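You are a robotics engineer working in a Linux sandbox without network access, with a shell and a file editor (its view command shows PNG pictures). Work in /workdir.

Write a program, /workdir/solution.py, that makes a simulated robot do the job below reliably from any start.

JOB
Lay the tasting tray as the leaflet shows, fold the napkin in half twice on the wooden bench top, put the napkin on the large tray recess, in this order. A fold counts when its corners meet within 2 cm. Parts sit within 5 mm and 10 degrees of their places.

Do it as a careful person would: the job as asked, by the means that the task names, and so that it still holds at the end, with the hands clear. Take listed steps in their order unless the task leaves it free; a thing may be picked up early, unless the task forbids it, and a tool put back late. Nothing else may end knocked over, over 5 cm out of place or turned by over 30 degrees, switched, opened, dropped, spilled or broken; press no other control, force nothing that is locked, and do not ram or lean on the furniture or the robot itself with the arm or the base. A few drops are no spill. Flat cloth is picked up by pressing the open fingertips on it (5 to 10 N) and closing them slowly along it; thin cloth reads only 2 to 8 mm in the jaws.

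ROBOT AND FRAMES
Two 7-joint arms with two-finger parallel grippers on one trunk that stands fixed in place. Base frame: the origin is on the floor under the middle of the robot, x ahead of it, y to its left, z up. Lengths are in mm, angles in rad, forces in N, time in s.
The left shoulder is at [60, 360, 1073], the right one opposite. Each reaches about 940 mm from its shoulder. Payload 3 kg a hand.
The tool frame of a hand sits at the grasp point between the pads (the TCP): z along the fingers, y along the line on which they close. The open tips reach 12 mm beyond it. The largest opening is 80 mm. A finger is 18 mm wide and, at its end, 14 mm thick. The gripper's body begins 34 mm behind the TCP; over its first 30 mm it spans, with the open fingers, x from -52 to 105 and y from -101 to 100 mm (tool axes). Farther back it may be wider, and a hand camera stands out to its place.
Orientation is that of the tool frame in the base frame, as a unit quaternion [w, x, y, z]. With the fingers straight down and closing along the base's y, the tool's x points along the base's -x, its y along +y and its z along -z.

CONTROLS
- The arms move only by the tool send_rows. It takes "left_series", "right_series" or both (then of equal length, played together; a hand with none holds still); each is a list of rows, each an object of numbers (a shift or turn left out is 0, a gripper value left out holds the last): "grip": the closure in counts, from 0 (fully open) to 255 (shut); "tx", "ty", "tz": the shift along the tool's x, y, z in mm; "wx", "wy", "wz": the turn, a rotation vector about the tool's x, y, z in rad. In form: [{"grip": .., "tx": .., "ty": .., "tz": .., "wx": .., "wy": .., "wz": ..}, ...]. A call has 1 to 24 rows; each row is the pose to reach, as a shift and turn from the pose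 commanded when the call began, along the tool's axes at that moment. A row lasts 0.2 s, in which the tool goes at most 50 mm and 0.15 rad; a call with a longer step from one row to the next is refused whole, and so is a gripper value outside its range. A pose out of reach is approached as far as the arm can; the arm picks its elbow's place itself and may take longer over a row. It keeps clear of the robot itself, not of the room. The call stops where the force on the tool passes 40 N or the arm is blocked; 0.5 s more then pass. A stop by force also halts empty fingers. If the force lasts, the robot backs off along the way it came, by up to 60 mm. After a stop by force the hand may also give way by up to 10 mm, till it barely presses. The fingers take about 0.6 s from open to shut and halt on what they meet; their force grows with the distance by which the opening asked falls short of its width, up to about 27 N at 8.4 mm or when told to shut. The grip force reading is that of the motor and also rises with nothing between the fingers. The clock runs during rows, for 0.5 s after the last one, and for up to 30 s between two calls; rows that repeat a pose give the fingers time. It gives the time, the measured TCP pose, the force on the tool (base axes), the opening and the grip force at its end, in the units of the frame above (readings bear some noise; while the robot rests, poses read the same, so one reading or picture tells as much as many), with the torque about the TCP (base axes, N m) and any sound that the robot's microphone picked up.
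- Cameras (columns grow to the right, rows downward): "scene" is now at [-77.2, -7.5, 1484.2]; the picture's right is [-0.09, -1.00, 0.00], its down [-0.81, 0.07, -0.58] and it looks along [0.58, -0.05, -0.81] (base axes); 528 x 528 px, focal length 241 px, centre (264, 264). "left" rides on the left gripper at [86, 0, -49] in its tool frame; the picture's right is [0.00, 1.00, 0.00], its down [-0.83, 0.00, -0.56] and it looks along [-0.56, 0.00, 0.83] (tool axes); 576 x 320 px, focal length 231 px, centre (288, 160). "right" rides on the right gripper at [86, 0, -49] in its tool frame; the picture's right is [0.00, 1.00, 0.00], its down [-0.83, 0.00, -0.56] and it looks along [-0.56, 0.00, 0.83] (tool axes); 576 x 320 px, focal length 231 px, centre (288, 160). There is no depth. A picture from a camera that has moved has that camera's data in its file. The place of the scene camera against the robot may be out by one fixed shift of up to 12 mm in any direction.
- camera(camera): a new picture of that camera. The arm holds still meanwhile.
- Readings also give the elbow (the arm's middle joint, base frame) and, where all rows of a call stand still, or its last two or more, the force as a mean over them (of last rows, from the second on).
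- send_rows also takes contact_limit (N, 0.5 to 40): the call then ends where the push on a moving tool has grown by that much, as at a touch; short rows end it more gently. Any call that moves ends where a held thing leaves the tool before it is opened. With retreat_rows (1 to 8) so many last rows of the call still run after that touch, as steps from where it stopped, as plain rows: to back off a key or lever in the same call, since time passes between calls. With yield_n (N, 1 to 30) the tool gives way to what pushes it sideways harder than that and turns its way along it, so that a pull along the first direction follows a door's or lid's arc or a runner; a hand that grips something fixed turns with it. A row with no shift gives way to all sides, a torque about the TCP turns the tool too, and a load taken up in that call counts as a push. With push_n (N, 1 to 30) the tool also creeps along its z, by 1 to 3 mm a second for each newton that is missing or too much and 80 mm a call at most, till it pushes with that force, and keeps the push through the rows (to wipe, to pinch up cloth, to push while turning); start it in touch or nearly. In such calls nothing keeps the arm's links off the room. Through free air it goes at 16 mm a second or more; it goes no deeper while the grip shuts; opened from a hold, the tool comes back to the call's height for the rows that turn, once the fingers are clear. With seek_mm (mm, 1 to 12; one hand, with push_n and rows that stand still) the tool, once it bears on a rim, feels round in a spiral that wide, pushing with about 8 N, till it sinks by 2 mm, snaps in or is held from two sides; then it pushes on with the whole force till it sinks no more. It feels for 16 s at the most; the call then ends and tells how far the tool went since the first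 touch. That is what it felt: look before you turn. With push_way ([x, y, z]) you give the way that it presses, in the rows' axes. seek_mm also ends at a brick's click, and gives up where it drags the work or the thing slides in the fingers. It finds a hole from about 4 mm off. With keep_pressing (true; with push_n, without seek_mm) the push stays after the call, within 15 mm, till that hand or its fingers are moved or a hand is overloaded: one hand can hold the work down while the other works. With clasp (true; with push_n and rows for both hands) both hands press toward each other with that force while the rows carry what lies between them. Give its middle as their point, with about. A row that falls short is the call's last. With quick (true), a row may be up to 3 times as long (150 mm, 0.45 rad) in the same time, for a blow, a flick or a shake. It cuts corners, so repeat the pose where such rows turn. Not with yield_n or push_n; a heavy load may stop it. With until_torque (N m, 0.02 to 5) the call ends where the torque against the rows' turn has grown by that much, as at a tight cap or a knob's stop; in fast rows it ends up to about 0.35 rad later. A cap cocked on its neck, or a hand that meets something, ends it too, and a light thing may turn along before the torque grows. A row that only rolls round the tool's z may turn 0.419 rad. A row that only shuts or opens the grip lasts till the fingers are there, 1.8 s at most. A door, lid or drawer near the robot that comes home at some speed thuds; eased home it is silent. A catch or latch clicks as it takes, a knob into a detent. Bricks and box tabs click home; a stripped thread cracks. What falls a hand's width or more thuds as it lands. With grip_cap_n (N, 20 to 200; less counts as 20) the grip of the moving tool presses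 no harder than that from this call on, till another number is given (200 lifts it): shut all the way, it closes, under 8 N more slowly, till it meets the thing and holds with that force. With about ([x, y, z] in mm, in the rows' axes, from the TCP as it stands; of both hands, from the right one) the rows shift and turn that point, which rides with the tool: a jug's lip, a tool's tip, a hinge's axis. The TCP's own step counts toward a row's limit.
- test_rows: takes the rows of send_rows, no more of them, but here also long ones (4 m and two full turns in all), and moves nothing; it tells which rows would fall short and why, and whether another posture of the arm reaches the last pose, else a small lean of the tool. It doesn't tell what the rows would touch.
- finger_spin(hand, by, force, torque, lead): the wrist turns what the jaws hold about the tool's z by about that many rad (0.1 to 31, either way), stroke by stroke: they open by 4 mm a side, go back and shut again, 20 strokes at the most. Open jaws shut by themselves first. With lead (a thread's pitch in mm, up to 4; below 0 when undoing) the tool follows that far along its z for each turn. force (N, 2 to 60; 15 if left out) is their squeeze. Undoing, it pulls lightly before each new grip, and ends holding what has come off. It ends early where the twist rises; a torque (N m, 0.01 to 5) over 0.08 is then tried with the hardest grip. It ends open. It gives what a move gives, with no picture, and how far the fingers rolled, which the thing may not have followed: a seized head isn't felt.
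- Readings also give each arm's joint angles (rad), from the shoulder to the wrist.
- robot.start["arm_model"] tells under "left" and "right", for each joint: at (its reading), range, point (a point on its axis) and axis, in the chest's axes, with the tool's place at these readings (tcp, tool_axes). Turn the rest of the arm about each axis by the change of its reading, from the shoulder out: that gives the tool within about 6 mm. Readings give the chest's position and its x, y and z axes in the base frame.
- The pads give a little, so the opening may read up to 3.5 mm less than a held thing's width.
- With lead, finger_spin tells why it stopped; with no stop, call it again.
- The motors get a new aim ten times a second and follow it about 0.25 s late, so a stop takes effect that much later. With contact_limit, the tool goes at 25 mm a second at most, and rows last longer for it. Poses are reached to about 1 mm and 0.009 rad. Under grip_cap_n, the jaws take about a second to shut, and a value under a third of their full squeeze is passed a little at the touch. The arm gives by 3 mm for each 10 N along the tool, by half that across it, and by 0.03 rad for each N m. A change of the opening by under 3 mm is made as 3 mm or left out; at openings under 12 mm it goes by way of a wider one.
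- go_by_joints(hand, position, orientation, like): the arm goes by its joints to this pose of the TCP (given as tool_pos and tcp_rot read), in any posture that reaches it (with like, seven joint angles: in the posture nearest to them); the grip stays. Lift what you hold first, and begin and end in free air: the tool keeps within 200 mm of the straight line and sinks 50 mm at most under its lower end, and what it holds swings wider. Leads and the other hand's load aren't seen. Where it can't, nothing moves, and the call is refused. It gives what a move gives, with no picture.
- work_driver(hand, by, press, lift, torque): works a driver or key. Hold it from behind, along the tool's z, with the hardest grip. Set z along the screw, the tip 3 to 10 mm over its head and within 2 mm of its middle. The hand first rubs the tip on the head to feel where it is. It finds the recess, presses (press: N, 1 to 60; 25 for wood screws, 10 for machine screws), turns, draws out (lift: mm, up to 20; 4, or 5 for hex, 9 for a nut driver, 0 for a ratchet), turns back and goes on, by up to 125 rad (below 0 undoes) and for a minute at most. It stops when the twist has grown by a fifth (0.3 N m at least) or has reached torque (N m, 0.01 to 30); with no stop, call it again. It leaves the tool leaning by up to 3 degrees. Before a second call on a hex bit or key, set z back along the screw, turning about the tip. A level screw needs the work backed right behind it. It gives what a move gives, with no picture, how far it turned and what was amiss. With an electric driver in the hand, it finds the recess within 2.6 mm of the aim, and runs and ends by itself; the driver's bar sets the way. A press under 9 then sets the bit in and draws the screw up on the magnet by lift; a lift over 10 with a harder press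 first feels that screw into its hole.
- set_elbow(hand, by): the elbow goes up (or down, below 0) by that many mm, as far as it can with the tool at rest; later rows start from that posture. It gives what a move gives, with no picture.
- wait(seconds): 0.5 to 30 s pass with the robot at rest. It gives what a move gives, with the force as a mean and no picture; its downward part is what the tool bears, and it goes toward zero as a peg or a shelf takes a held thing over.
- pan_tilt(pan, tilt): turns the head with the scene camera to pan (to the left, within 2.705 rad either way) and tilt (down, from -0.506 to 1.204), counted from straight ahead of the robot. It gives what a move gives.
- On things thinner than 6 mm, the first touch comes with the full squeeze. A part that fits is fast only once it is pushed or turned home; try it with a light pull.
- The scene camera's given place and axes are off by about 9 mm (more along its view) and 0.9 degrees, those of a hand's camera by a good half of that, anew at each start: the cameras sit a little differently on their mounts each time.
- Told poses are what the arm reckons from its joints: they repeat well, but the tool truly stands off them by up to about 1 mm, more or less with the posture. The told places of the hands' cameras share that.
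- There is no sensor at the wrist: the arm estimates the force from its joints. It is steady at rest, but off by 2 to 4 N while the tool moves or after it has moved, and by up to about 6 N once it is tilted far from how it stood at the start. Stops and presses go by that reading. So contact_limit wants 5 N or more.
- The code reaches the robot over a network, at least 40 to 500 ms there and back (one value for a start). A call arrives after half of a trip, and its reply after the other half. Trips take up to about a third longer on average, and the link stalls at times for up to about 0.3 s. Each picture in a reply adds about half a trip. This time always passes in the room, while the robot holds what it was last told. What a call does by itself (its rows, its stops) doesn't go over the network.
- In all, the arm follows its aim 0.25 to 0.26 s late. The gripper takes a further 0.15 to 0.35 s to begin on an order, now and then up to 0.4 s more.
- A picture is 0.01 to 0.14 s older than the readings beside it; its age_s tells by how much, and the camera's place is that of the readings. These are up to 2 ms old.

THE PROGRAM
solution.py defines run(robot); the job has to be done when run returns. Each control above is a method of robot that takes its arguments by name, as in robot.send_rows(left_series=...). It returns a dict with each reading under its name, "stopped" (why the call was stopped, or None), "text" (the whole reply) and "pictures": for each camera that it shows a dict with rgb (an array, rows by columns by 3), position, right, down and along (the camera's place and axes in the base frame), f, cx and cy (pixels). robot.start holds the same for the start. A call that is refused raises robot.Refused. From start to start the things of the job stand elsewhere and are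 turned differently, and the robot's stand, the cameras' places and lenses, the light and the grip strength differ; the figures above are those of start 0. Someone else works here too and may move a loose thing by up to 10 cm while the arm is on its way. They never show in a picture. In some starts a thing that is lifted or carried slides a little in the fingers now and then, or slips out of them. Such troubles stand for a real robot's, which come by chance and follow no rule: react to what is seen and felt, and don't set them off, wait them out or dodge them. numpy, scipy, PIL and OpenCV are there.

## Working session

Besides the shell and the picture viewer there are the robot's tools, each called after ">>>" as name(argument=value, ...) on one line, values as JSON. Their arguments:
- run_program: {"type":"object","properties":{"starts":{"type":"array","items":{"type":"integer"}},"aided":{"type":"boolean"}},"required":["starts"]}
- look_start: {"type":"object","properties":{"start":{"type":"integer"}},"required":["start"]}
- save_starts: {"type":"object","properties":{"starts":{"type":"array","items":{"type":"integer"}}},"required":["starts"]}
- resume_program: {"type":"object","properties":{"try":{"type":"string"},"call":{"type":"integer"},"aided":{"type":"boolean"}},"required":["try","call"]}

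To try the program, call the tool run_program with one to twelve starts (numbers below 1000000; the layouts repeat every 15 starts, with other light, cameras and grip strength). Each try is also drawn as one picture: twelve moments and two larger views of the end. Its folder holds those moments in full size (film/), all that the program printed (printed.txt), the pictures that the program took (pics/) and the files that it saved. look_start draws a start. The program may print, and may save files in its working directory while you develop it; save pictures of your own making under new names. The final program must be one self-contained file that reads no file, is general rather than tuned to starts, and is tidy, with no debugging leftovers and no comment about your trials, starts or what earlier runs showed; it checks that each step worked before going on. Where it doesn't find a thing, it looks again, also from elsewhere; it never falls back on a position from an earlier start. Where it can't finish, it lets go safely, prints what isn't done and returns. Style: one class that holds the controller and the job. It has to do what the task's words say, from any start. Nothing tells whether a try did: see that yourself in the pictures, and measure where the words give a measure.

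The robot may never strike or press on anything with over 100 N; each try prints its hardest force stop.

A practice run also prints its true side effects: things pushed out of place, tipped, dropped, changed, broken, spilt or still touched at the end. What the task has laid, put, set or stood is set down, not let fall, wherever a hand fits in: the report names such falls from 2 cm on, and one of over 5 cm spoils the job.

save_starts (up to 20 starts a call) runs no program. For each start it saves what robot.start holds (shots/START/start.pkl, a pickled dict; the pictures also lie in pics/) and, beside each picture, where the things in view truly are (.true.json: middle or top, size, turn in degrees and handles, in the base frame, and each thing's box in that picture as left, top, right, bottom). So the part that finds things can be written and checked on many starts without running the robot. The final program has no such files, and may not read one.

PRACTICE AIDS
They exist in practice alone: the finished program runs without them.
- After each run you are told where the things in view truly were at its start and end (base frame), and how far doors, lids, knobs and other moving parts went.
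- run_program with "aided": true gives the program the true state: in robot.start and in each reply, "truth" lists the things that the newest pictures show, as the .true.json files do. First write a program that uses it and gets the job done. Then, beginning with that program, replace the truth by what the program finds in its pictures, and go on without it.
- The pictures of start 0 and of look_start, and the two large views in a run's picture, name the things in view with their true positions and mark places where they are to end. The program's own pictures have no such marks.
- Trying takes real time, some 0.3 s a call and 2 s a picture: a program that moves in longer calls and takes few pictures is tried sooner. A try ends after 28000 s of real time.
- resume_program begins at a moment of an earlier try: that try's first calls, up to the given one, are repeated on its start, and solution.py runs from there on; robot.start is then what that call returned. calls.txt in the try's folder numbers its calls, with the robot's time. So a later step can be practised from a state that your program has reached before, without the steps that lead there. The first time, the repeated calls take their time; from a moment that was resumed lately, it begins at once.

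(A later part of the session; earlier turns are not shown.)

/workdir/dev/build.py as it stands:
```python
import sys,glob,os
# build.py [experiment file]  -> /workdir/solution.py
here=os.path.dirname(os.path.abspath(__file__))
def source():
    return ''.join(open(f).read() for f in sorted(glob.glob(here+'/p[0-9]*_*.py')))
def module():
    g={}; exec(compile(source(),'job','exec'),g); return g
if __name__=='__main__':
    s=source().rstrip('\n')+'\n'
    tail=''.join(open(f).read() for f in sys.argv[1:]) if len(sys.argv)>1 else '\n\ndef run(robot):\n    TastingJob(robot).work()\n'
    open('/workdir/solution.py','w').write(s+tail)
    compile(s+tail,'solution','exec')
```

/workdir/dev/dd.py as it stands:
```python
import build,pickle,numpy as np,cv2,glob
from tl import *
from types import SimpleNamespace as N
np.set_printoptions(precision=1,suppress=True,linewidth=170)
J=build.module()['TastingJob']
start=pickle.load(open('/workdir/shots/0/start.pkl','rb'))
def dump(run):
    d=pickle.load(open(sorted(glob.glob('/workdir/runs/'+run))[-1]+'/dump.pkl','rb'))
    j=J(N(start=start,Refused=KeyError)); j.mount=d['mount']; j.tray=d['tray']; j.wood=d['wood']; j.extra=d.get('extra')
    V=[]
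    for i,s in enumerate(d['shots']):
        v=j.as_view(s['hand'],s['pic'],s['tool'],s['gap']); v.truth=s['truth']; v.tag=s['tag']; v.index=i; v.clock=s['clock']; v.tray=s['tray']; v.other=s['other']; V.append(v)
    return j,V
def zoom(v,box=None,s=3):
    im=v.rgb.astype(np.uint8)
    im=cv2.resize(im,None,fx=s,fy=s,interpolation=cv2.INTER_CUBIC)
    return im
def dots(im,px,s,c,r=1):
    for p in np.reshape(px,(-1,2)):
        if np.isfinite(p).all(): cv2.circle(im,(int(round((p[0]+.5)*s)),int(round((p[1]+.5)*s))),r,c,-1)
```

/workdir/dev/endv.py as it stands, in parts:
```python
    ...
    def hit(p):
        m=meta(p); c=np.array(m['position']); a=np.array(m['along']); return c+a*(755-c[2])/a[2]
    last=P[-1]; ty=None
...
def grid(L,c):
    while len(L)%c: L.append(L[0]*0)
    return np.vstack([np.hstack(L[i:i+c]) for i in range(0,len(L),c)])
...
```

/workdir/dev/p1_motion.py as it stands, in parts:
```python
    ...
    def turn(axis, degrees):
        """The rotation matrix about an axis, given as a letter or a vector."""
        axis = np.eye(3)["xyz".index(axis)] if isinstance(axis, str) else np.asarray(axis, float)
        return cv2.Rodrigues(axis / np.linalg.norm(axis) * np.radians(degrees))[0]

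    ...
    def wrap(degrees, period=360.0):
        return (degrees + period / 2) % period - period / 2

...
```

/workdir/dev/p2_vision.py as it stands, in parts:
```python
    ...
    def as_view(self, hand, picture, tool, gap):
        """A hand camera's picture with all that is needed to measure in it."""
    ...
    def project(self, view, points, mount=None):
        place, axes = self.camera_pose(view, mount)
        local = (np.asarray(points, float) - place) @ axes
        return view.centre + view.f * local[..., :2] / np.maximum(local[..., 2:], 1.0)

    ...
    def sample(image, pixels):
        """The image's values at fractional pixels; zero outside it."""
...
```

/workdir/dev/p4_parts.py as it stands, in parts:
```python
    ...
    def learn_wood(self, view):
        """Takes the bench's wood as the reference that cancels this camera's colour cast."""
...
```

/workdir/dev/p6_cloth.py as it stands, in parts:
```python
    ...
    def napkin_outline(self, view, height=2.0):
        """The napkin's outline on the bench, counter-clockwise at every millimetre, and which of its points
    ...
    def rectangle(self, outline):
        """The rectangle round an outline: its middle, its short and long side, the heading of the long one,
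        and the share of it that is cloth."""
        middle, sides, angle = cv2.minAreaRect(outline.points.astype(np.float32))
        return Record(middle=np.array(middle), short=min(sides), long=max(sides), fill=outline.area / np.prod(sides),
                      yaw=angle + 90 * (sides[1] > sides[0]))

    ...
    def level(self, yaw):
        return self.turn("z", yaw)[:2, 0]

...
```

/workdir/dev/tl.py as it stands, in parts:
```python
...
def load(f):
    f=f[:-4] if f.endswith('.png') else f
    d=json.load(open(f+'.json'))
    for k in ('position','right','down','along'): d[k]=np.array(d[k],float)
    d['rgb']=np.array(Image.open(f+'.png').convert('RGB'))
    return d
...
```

View /tmp/t.png

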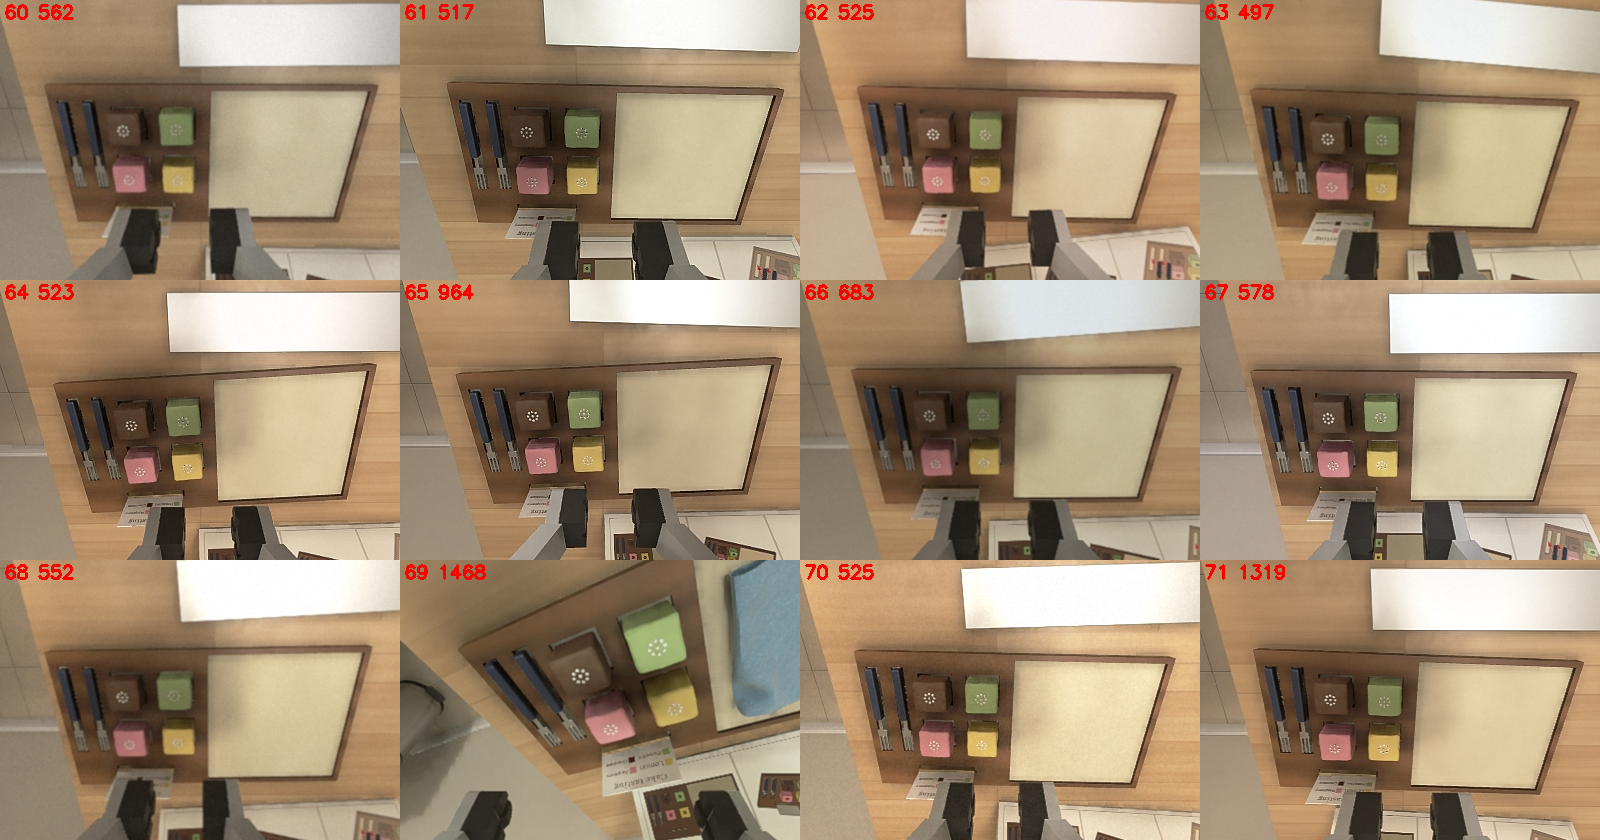

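View /tmp/n.png

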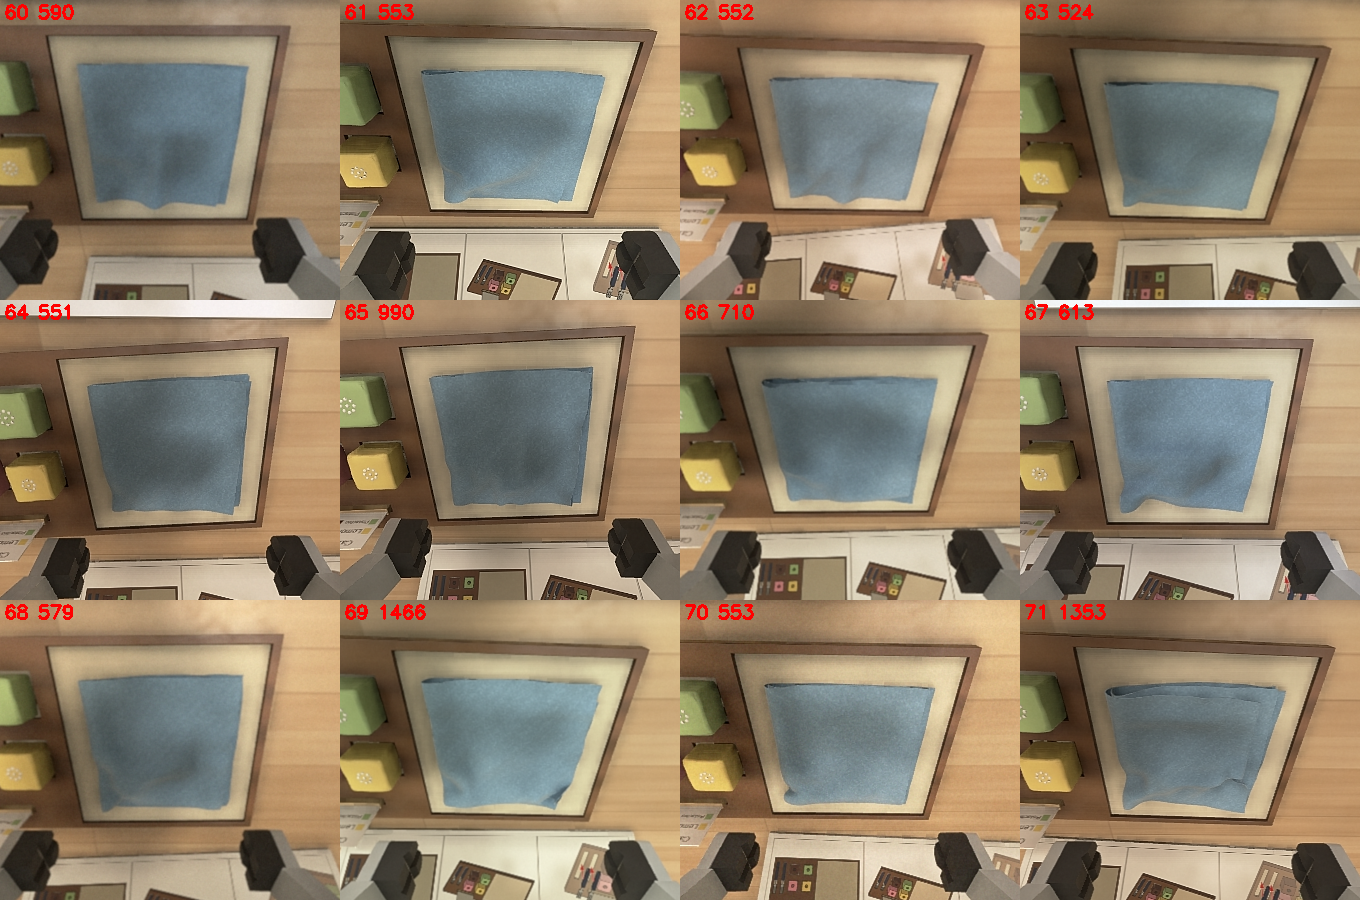

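```bash
cd /workdir/dev; cp ../solution.py final_v1.py; sed -n 150,480p p7_fold.py
```

```text
    def draw_tail(self, hand):
        """Lets the napkin hang from one hand and draws it over the bench's front edge, so that its lowest corner lies flat."""
        yaw = 60 if hand == "right" else -60
        self.lead(20, **{hand: [(self.spot(along, across), height, yaw) for along, across, height in (
            (40, -20, 470), (-35, 40, 470), (-35, 40, 320), (255, -105, 265))]})

    def take_two_corners(self, aim):
        """Gets two neighbouring corners into the hands and returns the span at which the edge between them is taut.
        The right hand keeps its corner, while the left one moves on to the corner that hangs lowest."""
        stance = self.hang_up(aim)
        length = self.span()
        self.along([(70, 340)], length - 60, (stance, (80, 75)), -50, step=20)
        self.along([(60, 340)], length - 40, (stance, self.CORNER_STANCE), -50)
        span = self.stretch(length + 50)
        for _ in range(4):
            if span > 315:
                self.draw_tip(span, stance)
                self.take_corner(self.spot(95, -40))
            else:
                self.along([(70, 470)], min(span, 220), (stance, self.CORNER_STANCE), 50, step=20)
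                self.release("left", gap=60)
                self.park("left")
                self.draw_tail("right")
                self.lead(right=[(self.spot(245, -270), 100, 82, 15)])
                self.take_corner(self.spot(60, -20))
            stance = (70, 0)
            self.lift_clear(*self.HANDS)
            self.along([(150, 260), (60, 340)], 222, (stance, self.CORNER_STANCE), -50, step=18)
            span = self.stretch(450)
            if 212 < span < 335 and self.gap("left") <= self.ONE_LAYER:
                return span
        raise self.Trouble("no two neighbouring corners were caught")

    def spread_napkin(self, aim):
        """Opens the napkin and draws it over the bench's front edge, which smooths it, till it lies on the lane."""
        span = self.take_two_corners(aim)
        stances = (60, 15), (90, 25)
        self.along([(-65, 330)], span, stances, 10, step=18)
        self.call("wait", seconds=1.0)
        # The right hand has the deeper hold, so it keeps behind.
        self.along([(-65, 170), (80, 170), (185, 150), (245, 50)], span, stances, 10, -6)
        self.shed(*self.HANDS)

    def put_napkin_down(self):
        """Gives up any hold on the napkin, and not before it lies on the bench."""
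        holders = [hand for hand in self.HANDS if self.has_cloth(hand)]
        if holders and max(self.pose(hand)[0][2] for hand in holders) > self.bench + 100:
            holder = holders[0]
            self.release(*(hand for hand in self.HANDS if hand != holder), gap=60)
            self.take_turn(holder)
            if self.pose(holder)[0][2] < self.bench + 300:
                self.line(holder, self.over_bench(self.pose(holder)[0], 300))
            self.jump(holder, *self.reaching(holder, self.over_bench(self.spot(60, -20), 470), 0))
            try:
                self.draw_tail(holder)
            except self.Trouble:
                self.line(holder, self.over_bench(self.spot(150, -40), 265))
            self.line(holder, self.over_bench(self.pose(holder)[0] - [20, 0, 0], 60), step=20)
            self.shed(holder)
        elif holders:
            self.shed(*self.HANDS)
        else:
            self.release(*self.HANDS)

    # ------------------------------------------------------------------ folding the napkin

    INSET = 24.0
    HEM = 42.0

    def near_corners(self, outline):
        return [self.farthest_corner(outline, -self.level(self.lane.yaw - 45 * side)) for side in (1, -1)]

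    def hem_holds(self, outline):
        """Two points of the top layer just behind the corners nearest to the robot, and the length of cloth between them;
        or None unless a whole edge faces the robot."""
        left, right = self.near_corners(outline)
        frame = self.turn("z", self.heading(left.tip - right.tip) - 90)[:2, :2]
        if abs(np.linalg.norm(left.tip - right.tip) - self.SIDE) > 40 or abs(self.heading(frame[:, 0]) - self.lane.yaw) > 25:
            return None
        along, across = ((outline.points - (left.tip + right.tip) / 2) @ frame).T
        beside = across[np.abs(along - self.HEM) < 20]
        before = along[(np.abs(across) < self.SIDE / 2 - 40) & (along < 100)]
        if not (len(before) and np.abs(before).max() < 25 and len(beside) and abs(np.ptp(beside) - self.SIDE) < 40):
            return None
        inset = self.INSET + max(np.ptp(beside) - self.SIDE - 3, 0)
        points = [(left.tip + right.tip) / 2 + frame @ [self.HEM + np.percentile(before, 60), side]
                  for side in (beside.max() - inset, beside.min() + inset)]
        return points, max(self.SIDE, np.ptp(beside)) - 2 * inset

    def middle_holds(self, outline, leeway):
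        """The points inside the middles of the left and the right edge, and the length of cloth between them;
        or None unless the napkin lies spread on the lane, with no more than its far hem turned over."""
        corners, middles = self.near_corners(outline), []
        for corner, side in zip(corners, (1, -1)):
            first, last = sorted(corner.index - side * steps for steps in (10, int(self.SIDE / 2) + 15))
            if not corner.clean or self.crookedness(outline, first, last) > 10:
                return None
            edge = np.take(outline.points, np.arange(first, last), 0, mode="wrap")
            middles.append(edge[np.argmin(np.abs(np.linalg.norm(edge - corner.tip, axis=1) - self.SIDE / 2))])
        near, middle = (np.linalg.norm(a - b) - self.SIDE for a, b in ((corners[0].tip, corners[1].tip), middles))
        inward = self.INSET * self.unit(middles[1] - middles[0])
        points = [middles[0] + inward, middles[1] - inward]
        frame = self.turn("z", self.heading(inward) + 90)[:2, :2]
        beyond = min(along[np.abs(across) < 15].max() for along, across in (((outline.points - p) @ frame).T for p in points))
        if not (-15 < near < 10 and -25 < middle < 10 and beyond > self.SIDE / 2 - self.HEM - 16 * leeway):
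            return None
        return points, self.SIDE - 2 * self.INSET

    def lay_by_ridge(self, points, length, height, stations):
        """Pinches a ridge at two points near the side edges, lifts the napkin by it, and draws what then hangs
        over the bench's front edge, through stations (along, height)."""
        slack = length - np.linalg.norm(points[0] - points[1])
        yaw = self.heading(points[1] - points[0])
        insets = [next((extra for extra in range(0, 30, 2) if self.clear_of_others(point + side * extra * self.level(yaw), yaw) > 16),
                       30) for point, side in zip(points, (1, -1))]
        # The right wrist is at the end of its range here.
        aims = {"left": (points[0] + insets[0] * self.level(yaw), (yaw,)),
                "right": (points[1] - insets[1] * self.level(yaw), (max(yaw, -90),))}
        if not (self.pinch(30, **aims) or self.pinch(42, **{hand: aims[hand] for hand in aims if not self.has_cloth(hand)})):
            raise self.Trouble("the pinch at the napkin's edge caught nothing")
        if max(map(self.gap, self.HANDS)) > 2 * self.ONE_LAYER:
            raise self.Trouble("the pinch at the napkin's edge caught more than its top layer")
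        span, across = self.span() + slack, (insets[1] - insets[0]) / 2
        stances = (90, self.pitch_of("left")), (-90, self.pitch_of("right"))
        self.lift_clear(*self.HANDS)
        self.along([(130, height), (stations[0][0], height)], span, stances, across)
        self.call("wait", seconds=1.0)
        self.along(stations, span, stances, across, step=11)
        self.release(*self.HANDS, gap=20)

    def turn_over(self, holds):
        """Lifts the napkin just behind its near edge and lays it out afresh, square on the lane and smooth."""
        self.lay_by_ridge(*holds, 320, [(-65, 170), (60, 170), (152, 150), (236, 48)])

    def first_fold(self, holds):
        """Lifts the napkin by its middle line, and lays the two halves that then hang side by side one upon the other."""
        self.lay_by_ridge(*holds, 200, [(-35, 70), (20, 45), (165, 24)])

    def notch(self, outline, way):
        """How far apart the tips of the layers lie at the corner that points this way, as far as the outline shows them."""
        return float(np.linalg.norm(np.subtract(*(outline.points[np.argmax(outline.points @ self.level(way + side))]
                                                  for side in (-31, 31)))))

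    def strip_flaws(self, outline):
        """How far the two layers of the folded strip are shifted along the crease, how much wider than a half it is
        at its ends, and how far apart the tips of its open corners lie."""
        shape = self.rectangle(outline)
        yaw = self.wrap(shape.yaw - 90, 180)
        along, across = ((outline.points - shape.middle) @ self.turn("z", yaw)[:2, :2]).T
        crease = (along > 0) & (np.abs(across) < 110)
        depth = np.polyval(np.polyfit(across[crease], along[crease], 1), across) - along
        ends = [depth[(side * across > 110) & (depth > 110)] for side in (1, -1)]
        return np.array([np.ptp(across[depth > 110]) - self.SIDE,
                         max(np.percentile(end, 85) if len(end) else np.inf for end in ends) - self.SIDE / 2,
                         max(self.notch(outline, yaw + way) for way in (135, -135))])

    OVERHANG = 22.0
    GRIP_INSIDE = 54.0
    FLIPPED_WRIST = (0.8, 0.5, -0.2, 2.5, -2.5, 1.1, 1.5)
    SWEEP = ((2, 15, 48), (17, 25, 12), (44, 30, -12), (100, 36, -15), (215, 38, -10))

    def strip_at_brink(self):
        """The strip as it hangs over the bench's front edge, as a lane from that edge along its middle.
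        It tells the strip's length on the bench, and how far to the left its open side lies at the edge."""
        view = self.look_at("left", self.over_bench(self.spot(130, -15), 0), 330, 0, -15)
        outline = view and self.napkin_outline(view)
        if not outline:
            raise self.Trouble("the napkin is not in sight")
        inside = outline.points[(outline.points - self.lane.origin) @ self.level(self.lane.yaw) > 8]
        shape = self.rectangle(Record(points=inside, area=outline.area))
        yaw = self.wrap(shape.yaw, 180)
        reach = (shape.middle - self.lane.origin) @ self.level(self.lane.yaw) / np.cos(np.radians(yaw - self.lane.yaw))
        strip = Record(origin=shape.middle - reach * self.level(yaw), yaw=yaw)
        along, across = self.on_lane(outline.points, strip).T
        strip.side = float(np.median(across[(np.abs(along - max(along.min(), 0) - 10) < 10) & (across > across.max() - 40)]))
        strip.length, strip.far_side = self.far_corner(outline, strip)
        end = along[(np.abs(across - strip.side + 25) < 17) & (along < 60)]
        strip.overhang = max(-float(np.median(end)), 0.0) if len(end) else 0.0
        return strip

    def far_corner(self, outline, strip):
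        """Where the open corner at a strip's far end lies on the strip's lane."""
        points = self.on_lane(outline.points[outline.sure], strip)
        tip = points[np.argmax(points.sum(1))]
        near = points[np.linalg.norm(points - tip, axis=1) < 22]
        if len(near) < 30 or tip[0] < 200:
            raise self.Trouble("the napkin's far end is not in sight")
        return np.percentile(near, 85, axis=0)

    def tail_of(self, strip):
        """The length of cloth beyond the bench's edge. The left hand, which is before that edge, sees how far it droops."""
        view = self.shoot("left")
        cells = np.array([[self.over_bench(self.spot(-strip.overhang, strip.side - inside, strip), -depth)
                           for inside in range(10, 41, 3)] for depth in range(32)])
        cloth = (self.sample(self.likeness(view, "napkin"), self.project(view, cells)) > 0.5).mean(1) > 0.5
        droop = np.argmin(np.r_[cloth, False])
        return float(np.clip(np.hypot(strip.overhang, droop) + droop / 5, 10, 34))

    def slide_to_brink(self, outline):
        """Slides the strip till one end hangs a little over the bench's front edge: not so far that it droops."""
        shape = self.rectangle(outline)
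        middle, yaw = shape.middle, self.wrap(shape.yaw - 20, 180) + 20
        if abs(self.wrap(yaw - self.lane.yaw, 180)) > 30:
            goal = self.spot(235, -10)
            self.shove("left", middle, yaw - 90, goal, 0)
            middle = goal
        for attempt in range(3):
            # Cloth follows a pull better than a push, so the fingers take it ahead of its middle.
            goal = self.SIDE / 2 - self.OVERHANG
            ahead = 50 * np.sign(goal - self.on_lane(middle)[0])
            self.shove("left", middle + ahead * self.level(yaw), yaw - 90, self.spot(goal + ahead, -15), self.lane.yaw - yaw)
            strip = self.strip_at_brink()
            excess = self.SIDE - strip.length - self.OVERHANG
            if -4 - attempt < excess < 6.5 + 3 * attempt and abs(strip.yaw - self.lane.yaw) < 4 + attempt:
                return strip
            middle, yaw = self.spot(strip.length - self.SIDE / 2, 0, strip), strip.yaw
        raise self.Trouble("the napkin could not be slid to the bench's edge")

    def brink_pose(self, lane, along, across, height, roll):
        """The left hand's pose with its fingertips at a place of a lane, and rolled up from pointing down
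        to pointing along the lane; rolled more if it is out of reach."""
        # The wrist comes back from pointing ahead only if the fingers point a little outward of the arm.
        outward = np.clip(28 + self.heading(lane.origin - self.forward("left", self.joints("left"))[2][1, :2]), 0, 18)
        tips = self.over_bench(self.spot(along, across, lane), height)
        rots = [self.facing(lane.yaw - 90, 0, roll + extra) @ self.turn("y", outward) for extra in range(0, 31, 6)]
        poses = [(tips - self.TIP * rot[:, 2], rot) for rot in rots]
        return next((pose for pose in poses if roll > 20 or self.posture("left", *pose) is not None), poses[0])

    def second_fold(self, outline):
        """Takes the overhanging end of the strip by its faces, so that both layers are held, and lays it on the other end.
        Returns how far apart the corners are then seen to lie."""
        strip = self.slide_to_brink(outline)

        def station(along, height, roll, side=strip.side):
            return self.brink_pose(strip, along, side - self.GRIP_INSIDE, height, roll)

        self.set_gap("left", 80)
        if not (self.jump("left", *station(-70, 110, 70), self.FLIPPED_WRIST) and self.line("left", *station(-55, -6, 75))):
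            raise self.Trouble("the left hand did not get to the bench's edge")
        tail = self.tail_of(strip)
        if not self.line("left", *station(5, -6, 75), step=5, contact_limit=8):
            raise self.Trouble("the left hand was stopped at the bench's edge")
        # The lower finger rises close along the bench's front, so that it gets under all that hangs there.
        self.follow({"left": [(*station(-4 + gap / 7.5, -gap / 14, 75), gap) for gap in (64, 48, 32, 16, 8, 0, 0, 0, 0, 0)]})
        sweep = [station(*values) for values in self.SWEEP]
        if not (self.has_cloth("left") and self.follow({"left": sweep}, step=10) and self.has_cloth("left")):
            raise self.Trouble("the napkin's end did not stay in the fingers")
        outline = self.napkin_outline(self.shoot("left"))
        if not outline:
            raise self.Trouble("the napkin is not in sight")
        far, side = self.far_corner(outline, strip)
        end = far - tail / 2 - 15
        self.follow({"left": [station(end - 3, 32, -10, side), station(end, 14, -5, side)]}, step=6)
        self.release("left", gap=20)
        self.flatten_corner("left", self.spot(far, side, strip), strip.yaw + 45, -180)
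        outline = self.square_at(self.spot(far - 70, side - 70, strip), "left", 4)
        return max(self.far_corner(outline, strip)[0] - far, self.notch(outline, strip.yaw + 45),
                   2 * (self.rectangle(outline).long - self.SIDE / 2 - 5))

    def flatten_corner(self, hand, tip, way, turn):
        """Strokes a corner that may stand up outwards, just clear of the cloth, and presses it flat."""
        rot = self.facing(way + turn)
        first, last = (self.over_bench(tip - back * self.level(way), self.TIP) for back in (80, 26))
        self.set_gap(hand, 6)
        self.follow({hand: [(first + 45 * self.UP, rot), (first + 11 * self.UP, rot)]}, step=12)
        self.follow({hand: [(last + 9 * self.UP, rot)]}, step=6)
        self.follow({hand: [(last - 5 * self.UP, rot)]}, step=1.6, contact_limit=8)
        self.rise(hand)

    # ------------------------------------------------------------------ putting the napkin on the tray

    LEADING = -68.0
    ROUNDS = 34

    def square_at(self, point, hand, height):
        """The folded napkin's outline, seen from close by."""
        self.set_gap(hand, 80)
        view = self.look_at(hand, self.over_bench(point, height), 250, 0, -10, (0, 10, 20, 30))
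        outline = view and self.napkin_outline(view, height)
        if not outline:
            raise self.Trouble("the napkin is not in sight")
        if not self.track_tray(view) and hand == "right":
            self.refind_tray()
        return outline

    def turn_square(self, outline):
        """Turns the folded napkin so that its closed corner points at the tray, and returns its new outline."""
        square, goal = self.rectangle(outline), self.spot(125, -28)
        self.shove("left", square.middle, -45, goal, self.LEADING + 135 - self.wrap(square.yaw, 90))
        return self.square_at(goal, "left", 4)

    def carry_napkin(self, outline):
        """Draws the folded napkin into the recess, unless it is there already. It is taken at its closed corner,
        where a pinch does not shift one layer against another."""
        square = self.rectangle(outline)
        self.take_turn("right")
        self.refind_tray()
        if np.linalg.norm(square.middle - self.seat_of_napkin()) < 60:
            return
        yaw = self.wrap(square.yaw + 45 - self.LEADING, 90) + self.LEADING
        tip = outline.points[np.argmax(outline.points @ self.level(yaw))]
        if not any(self.pinch(gap, right=(tip - gap / 2 * self.level(yaw), yaw - np.arange(0, 41, 10))) for gap in (40, 50)):
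            raise self.Trouble("the pinch at the folded napkin caught nothing")
        self.lift_clear("right", height=42)
        start = self.to_tray(self.pose("right")[0])[1]
        # Both fingertips have to bear on the cloth as they open, so the hand goes no farther out than it can stay upright.
        out = next((x for x in range(30, -30, -5) if self.posture(
            "right", self.from_tray((x + 8, 30, 20)), self.facing(self.tray[3] - 80)) is not None), -30)
        self.lead(8, right=[(self.from_tray((x, y, 0)), height, self.tray[3] + turn) for x, y, height, turn in (
            (out / 2 - 60, 190, 42, -62), (out / 2 - 15, 120, 40, -65), (out, 30, 36, -80)) if y < max(start - 20, 40)])
        self.unpinch("right", 40, self.TRAY_BASE)

    def centre_napkin(self):
        """Slides the napkin to the middle of the recess and squares it up there.
        Returns how far apart its corners are seen to lie."""
        for _ in range(5):
            outline = self.square_at(self.seat_of_napkin(), "right", self.TRAY_BASE + 4)
            if not self.is_folded(outline, self.SIDE / 2):
                return np.inf
            square, goal = self.rectangle(outline), self.seat_of_napkin()
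            askew = self.wrap(square.yaw - self.tray[3] + 20, 90) - 20
            # The creases stand higher than the open edges, which makes them seem farther out.
            middle = square.middle + self.turn("z", self.tray[3] + askew)[:2, :2] @ [-3.0, 0.0]
            if np.linalg.norm(goal - middle) < 2.4 and abs(askew) < 5:
                return self.notch(outline, self.tray[3] + askew + 135)
            near = -30 * self.level(self.tray[3])
            self.shove("right", middle + self.turn("z", askew)[:2, :2] @ near, self.tray[3] + askew / 2, goal + near, -askew,
                       self.TRAY_BASE)
        raise self.Trouble("the napkin is not in the middle of the recess")

    def seat_of_napkin(self):
```

```bash
cd /workdir/dev; cat > seq.py <<'E'
import sys,glob,numpy as np,cv2
d,a,b,c=sys.argv[1],int(sys.argv[2]),int(sys.argv[3]),int(sys.argv[4]); s=float(sys.argv[5]) if len(sys.argv)>5 else 0.55
P=sorted(glob.glob('/workdir/runs/'+d+'/pics/*_*.png'),key=lambda p:int(p.split('/')[-1].split('_')[0]))
L=[]
for p in P:
    n=int(p.split('/')[-1].split('_')[0])
    if a<=n<=b and 'scene' not in p:
        im=cv2.resize(cv2.imread(p),None,fx=s,fy=s,interpolation=cv2.INTER_AREA); cv2.putText(im,p.split('/')[-1][:-4],(4,16),0,0.5,(0,0,255),1); L.append(im)
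while len(L)%c: L.append(L[0]*0)
cv2.imwrite('/tmp/a.png',np.vstack([np.hstack(L[i:i+c]) for i in range(0,len(L),c)])); print(len(L))
E
python3 seq.py 071_start71 1200 1330 5 0.6
```

```text
15
```

View /tmp/a.png

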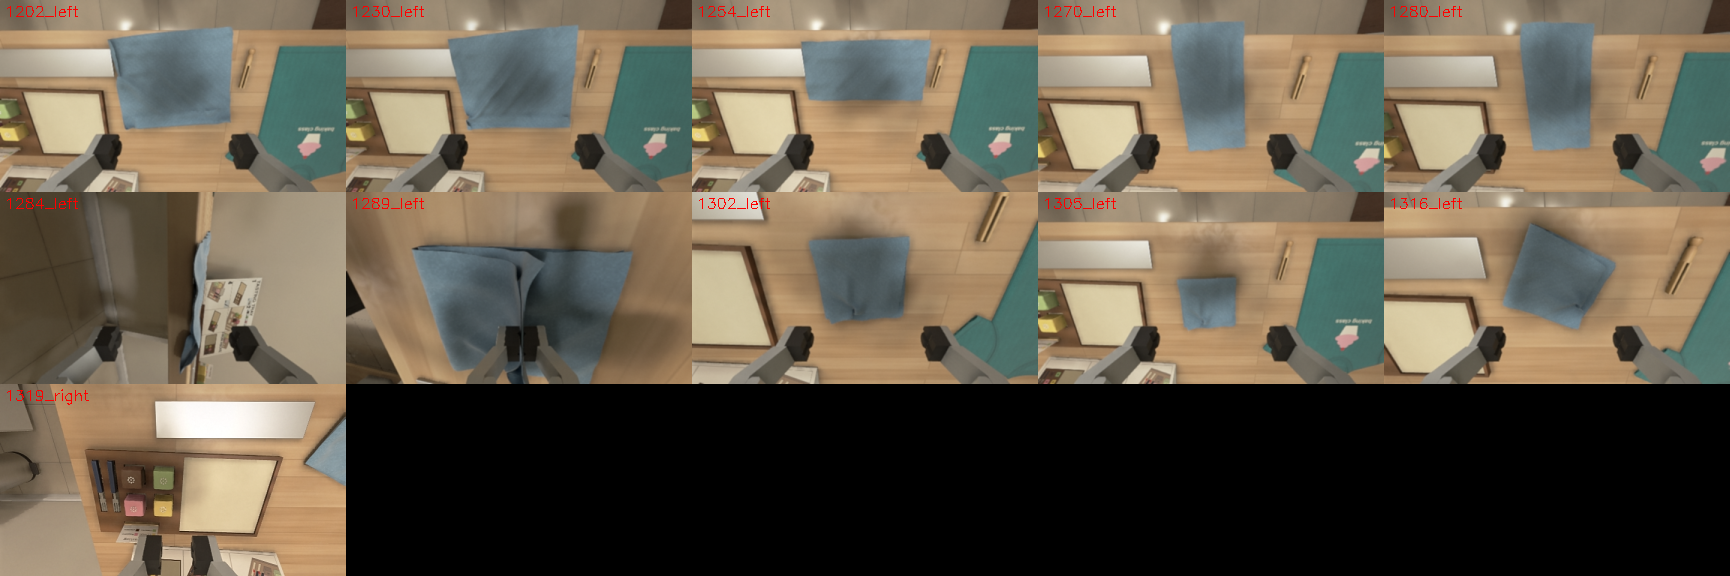

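```bash
cd /workdir/dev; grep -n "def napkin_outline" -A42 p6_cloth.py; grep -n "def rectangle" -A14 p6_cloth.py p7_fold.py; cat > t_r.py <<'E'
from dd import *
import sys,os,json
D=[]
for d in sorted(glob.glob('/workdir/runs/0[56]*')):
    r=os.path.basename(d)
    if not os.path.exists(d+'/dump.pkl') or int(r[:3])<52 or int(r[:3])>63: continue
    try: j,V=dump(r)
    except Exception as e: continue
    for v in V:
        T=[t for t in v.truth if t['name']=='napkin']
        if 'square_at' in v.tag and T and 'turn_square' not in v.tag and 'refind' not in v.tag:
            for k in ('tones','plain'): vars(v).pop(k,None)
            D.append(dict(run=r,view=v,mount=j.mount,wood=j.wood,tray=v.tray,corners=np.array(T[0]['own_corners'])))
pickle.dump(D,open('/tmp/sq.pkl','wb')); print(len(D), len({d['run'] for d in D}))
from scipy.spatial.distance import pdist
print(np.sort([pdist(d['corners']).max() for d in D]).round())
E
timeout 500 python3 t_r.py
```

```text
3:    def napkin_outline(self, view, height=2.0):
4-        """The napkin's outline on the bench, counter-clockwise at every millimetre, and which of its points
5-        are truly its rim rather than the picture's; or None."""
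6-        low = np.array([480.0, self.tray[1] - 100])
7-        pixels = self.project(view, self.grid(low, low + [560, 900], 1.0, self.bench + height))
8-        seen = self.sample(view.clear, pixels) > 0.99
9-        cloth = (self.sample(self.likeness(view, "napkin"), pixels) > 0.5) & seen
10-        cloth = cv2.morphologyEx(cloth.astype(np.uint8), cv2.MORPH_OPEN, np.ones((3, 3), np.uint8))
11-        cloth = cv2.morphologyEx(cloth, cv2.MORPH_CLOSE, np.ones((5, 5), np.uint8))
12-        contours = cv2.findContours(cloth, cv2.RETR_EXTERNAL, cv2.CHAIN_APPROX_NONE)[0]
13-        contour = max(contours, key=cv2.contourArea, default=None)
14-        if contour is None or cv2.contourArea(contour) < 1500:
15-            return None
16-        cells = ndimage.gaussian_filter1d(contour[:, 0, ::-1].astype(float), 1.5, axis=0, mode="wrap")
17-        run = np.r_[0, np.cumsum(np.linalg.norm(np.diff(cells, axis=0), axis=1))]
18-        cells = np.stack([np.interp(np.arange(run[-1]), run, column) for column in cells.T], -1)
19-        inner = ndimage.binary_erosion(seen, iterations=4)
20-        return Record(points=low + cells, sure=inner[tuple(np.round(cells).astype(int).T)],
21-                      area=cv2.contourArea(contour))
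22-
23-    def corner_at(self, outline, index, legs=(10, 45)):
24-        """The corner at an outline's point: its tip, the way into the cloth, its opening angle, and whether
25-        it is clean, that is square, sharp and in full view."""
26-        point = outline.points[index]
27-        sides = [np.take(outline.points, index + side * np.arange(*legs), 0, mode="wrap") for side in (-1, 1)]
28-        ways = self.unit([side[len(side) // 2:].mean(0) - side[:len(side) // 2].mean(0) for side in sides])
29-        opening = (self.heading(ways[0]) - self.heading(ways[1])) % 360
30-        inward = self.level(self.heading(ways[1]) + opening / 2)
31-        tip, blunt = point, np.inf
32-        if 40 < opening < 140:
33-            meeting = sides[0].mean(0) + ways[0] * np.linalg.solve(ways.T, sides[1].mean(0) - sides[0].mean(0))[0]
34-            blunt = np.linalg.norm(outline.points - meeting, axis=1).min()
35-            tip = meeting if blunt < 8 else point
36-        sure = bool(np.take(outline.sure, index + np.arange(-25, 26), mode="wrap").all())
37-        return Record(tip=tip, inward=inward, opening=opening, index=index, sure=sure, blunt=blunt,
38-                      clean=sure and blunt < 8 and 64 < opening < 116)
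39-
40-    def farthest_corner(self, outline, way):
41-        return self.corner_at(outline, int(np.argmax(outline.points @ np.asarray(way, float)[:2])))
42-
43-    def corners(self, outline):
44-        """All corners that stand out from an outline."""
45-        ahead, behind = (np.roll(outline.points, shift, 0) - outline.points for shift in (-22, 22))
p6_cloth.py:56:    def rectangle(self, outline):
p6_cloth.py-57-        """The rectangle round an outline: its middle, its short and long side, the heading of the long one,
p6_cloth.py-58-        and the share of it that is cloth."""
p6_cloth.py-59-        middle, sides, angle = cv2.minAreaRect(outline.points.astype(np.float32))
p6_cloth.py-60-        return Record(middle=np.array(middle), short=min(sides), long=max(sides), fill=outline.area / np.prod(sides),
p6_cloth.py-61-                      yaw=angle + 90 * (sides[1] > sides[0]))
p6_cloth.py-62-
p6_cloth.py-63-    def hanging_shape(self):
p6_cloth.py-64-        """Points that the lower part of the napkin fills as it hangs from the left hand. The right hand looks at it
p6_cloth.py-65-        from three sides, from so low that nothing on the bench is behind it."""
p6_cloth.py-66-        top = self.pose("left")[0]
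p6_cloth.py-67-        axes = [np.arange(*span, 3.0) for span in (top[0] + [-135, 135], top[1] + [-135, 135], (self.bench + 125, top[2] - 110))]
p6_cloth.py-68-        cells = np.stack(np.meshgrid(*axes, indexing="ij"), -1)
p6_cloth.py-69-        votes = np.zeros(cells.shape[:3], int)
p6_cloth.py-70-        self.set_gap("right", 80)
101 36
[ 5.  5.  6.  6.  6.  6.  6.  6.  7.  7.  7.  7.  7.  7.  8.  8.  8.  8.  8.  9.  9.  9.  9.  9.  9.  9.  9. 10. 10. 10. 10. 10. 10. 10. 10. 11. 11. 11. 11. 11. 12. 12.
 12. 12. 12. 13. 13. 13. 13. 13. 13. 13. 13. 14. 14. 14. 14. 14. 14. 14. 15. 15. 15. 15. 15. 16. 16. 17. 17. 17. 17. 17. 18. 18. 18. 18. 19. 19. 20. 22. 23. 23. 23. 24.
 24. 25. 28. 29. 29. 29. 30. 35. 35. 36. 36. 36. 38. 43. 43. 43. 73.]
```

```bash
cd /workdir/dev; cat > t_s.py <<'E'
from dd import *
import sys,os,json,re
from scipy.spatial.distance import pdist
D=pickle.load(open('/tmp/sq.pkl','rb'))
D=[d for d in D if d['view'].hand=='right']
last={}
for d in D: last[d['run']]=d
D=list(last.values())
# finals of the unaided batch
truth={60:[[725,-15,751],[728,-18,752],[727,-22,753],[726,-17,750]],61:[[771,22,753],[770,20,751],[771,21,750],[773,13,754]],62:[[735,-13,751],[736,-17,752],[736,-18,755],[736,-16,750]],63:[[748,-33,751],[750,-33,752],[749,-36,759],[750,-34,750]],64:[[716,-66,763],[715,-59,754],[710,-60,751],[708,-61,750]],65:[[735,-116,764],[734,-115,762],[730,-112,751],[730,-112,750]],66:[[744,-15,751],[748,-22,753],[747,-15,752],[745,-18,752]],67:[[721,17,752],[719,13,752],[720,10,754],[722,16,750]],68:[[730,-37,751],[732,-38,752],[735,-39,755],[730,-39,750]],69:[[747,-2,753],[736,-15,752],[730,-3,756],[740,-14,752]],70:[[732,-8,756],[732,-12,756],[733,-4,752],[731,-5,753]],71:[[746,-43,753],[732,-19,750],[735,-9,752],[733,-18,755]]}
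trays={60:(801,-197,0),61:(842,-160,-1),62:(805,-197,-2),63:(814,-215,-2),64:(798,-236,3),65:(815,-288,3),66:(819,-195,0),67:(793,-166,0),68:(808,-217,1),69:(803,-186,-2),70:(802,-187,-1),71:(802,-194,-2)}
pics={60:590,61:553,62:552,63:524,64:551,65:990,66:710,67:613,68:579,69:1466,70:553,71:1353}
for s,n in pics.items():
    j=J(N(start=start,Refused=KeyError)); j.tray=np.array([*trays[s][:2],748.7,trays[s][2]],float)
    p=glob.glob('/workdir/runs/071_start%d/pics/*%d_right.png'%(s,n))[0]; m=json.load(open(p[:-4]+'.json')); m['rgb']=cv2.imread(p)[...,::-1]
    a=np.array([m['right'],m['down'],m['along']]).T; c=np.array([[0,1,0],[-.83,0,-.56],[-.56,0,.83]]).T
    R=a@np.linalg.inv(c); tool=(np.array(m['position'])-R@j.CAMERA_IN_TOOL,R)
    v=j.as_view('right',m,tool,80); j.learn_wood(v)
    D.append(dict(run='071_start%d'%s,view=v,mount=j.mount,wood=j.wood,tray=j.tray,corners=np.array(truth[s],float)))
pickle.dump(D,open('/tmp/sq2.pkl','wb'))
L=[]
for d in sorted(D,key=lambda d:-pdist(d['corners']).max())[:28]:
    j=J(N(start=start,Refused=KeyError)); j.mount,j.wood,j.tray=d['mount'],d['wood'],d['tray']; v=d['view']
    o=j.napkin_outline(v,j.TRAY_BASE+4); sq=j.rectangle(o); way=j.tray[3]+j.wrap(sq.yaw-j.tray[3],90)+135
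    tip=o.points[np.argmax(o.points@j.level(way))]
    P=j.grid((-95,-95),(15,15),0.5,0.0)@j.turn('z',way-45).T+np.r_[tip,j.tray[2]+4]
    g=np.log(j.sample(v.rgb.mean(-1),j.project(v,P))+4); h=g-cv2.GaussianBlur(g,(0,0),8)
    im=cv2.cvtColor(np.clip(128+h*1200,0,255).astype(np.uint8),cv2.COLOR_GRAY2BGR)
    for c in d['corners']:
        q=(c-np.r_[tip,0])@j.turn('z',way-45); cv2.circle(im,(int((q[1]+95)*2),int((q[0]+95)*2)),2,(0,0,255),-1)
    cv2.putText(im,'%s %d'%(d['run'].replace('start',''),pdist(d['corners']).max()),(4,14),0,0.5,(0,255,255),1); L.append(im)
while len(L)%7: L.append(L[0]*0)
cv2.imwrite('/tmp/a.png',np.vstack([np.hstack(L[i:i+7]) for i in range(0,len(L),7)])); print(len(D))
E
python3 t_s.py
```

```text
46
```

View /tmp/a.png

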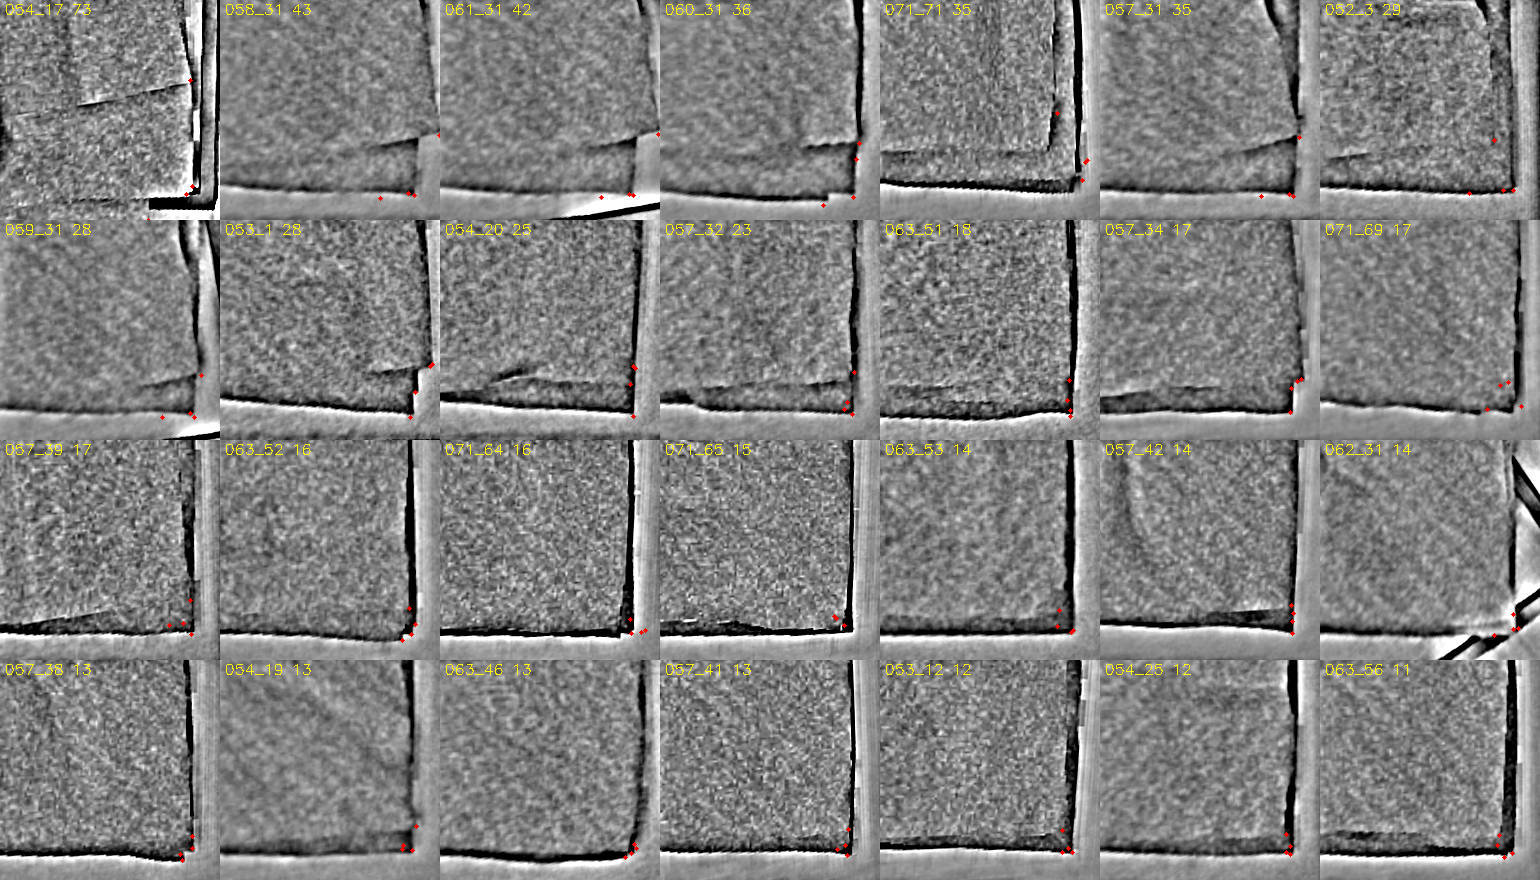

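```bash
cd /workdir/dev; grep -v -E "^[0-9]+ [0-9.]+ s [a-z_]+$" /workdir/runs/071_start69/calls.txt | head; cat > seq2.py <<'E'
import sys,glob,json,numpy as np,cv2
L=[]
for d in sys.argv[1:]:
  P=sorted(glob.glob('/workdir/runs/'+d+'/pics/*_left.png'),key=lambda p:int(p.split('/')[-1].split('_')[0]))
  for p in P:
    m=json.load(open(p[:-4]+'.json')); n=int(p.split('/')[-1].split('_')[0])
    if m['position'][2]>1080 and n>250 and m['along'][2]<-0.8:
        im=cv2.resize(cv2.imread(p)[0:280,90:470],None,fx=.45,fy=.45,interpolation=cv2.INTER_AREA); cv2.putText(im,d[-2:]+' %d'%n,(2,120),0,0.45,(0,0,255),1); L.append(im)
  while len(L)%10: L.append(L[0]*0)
cv2.imwrite('/tmp/a.png',np.vstack([np.hstack(L[i:i+10]) for i in range(0,len(L),10)])); print(len(L))
E
python3 seq2.py 071_start69 071_start71 071_start65
```

```text
80
```

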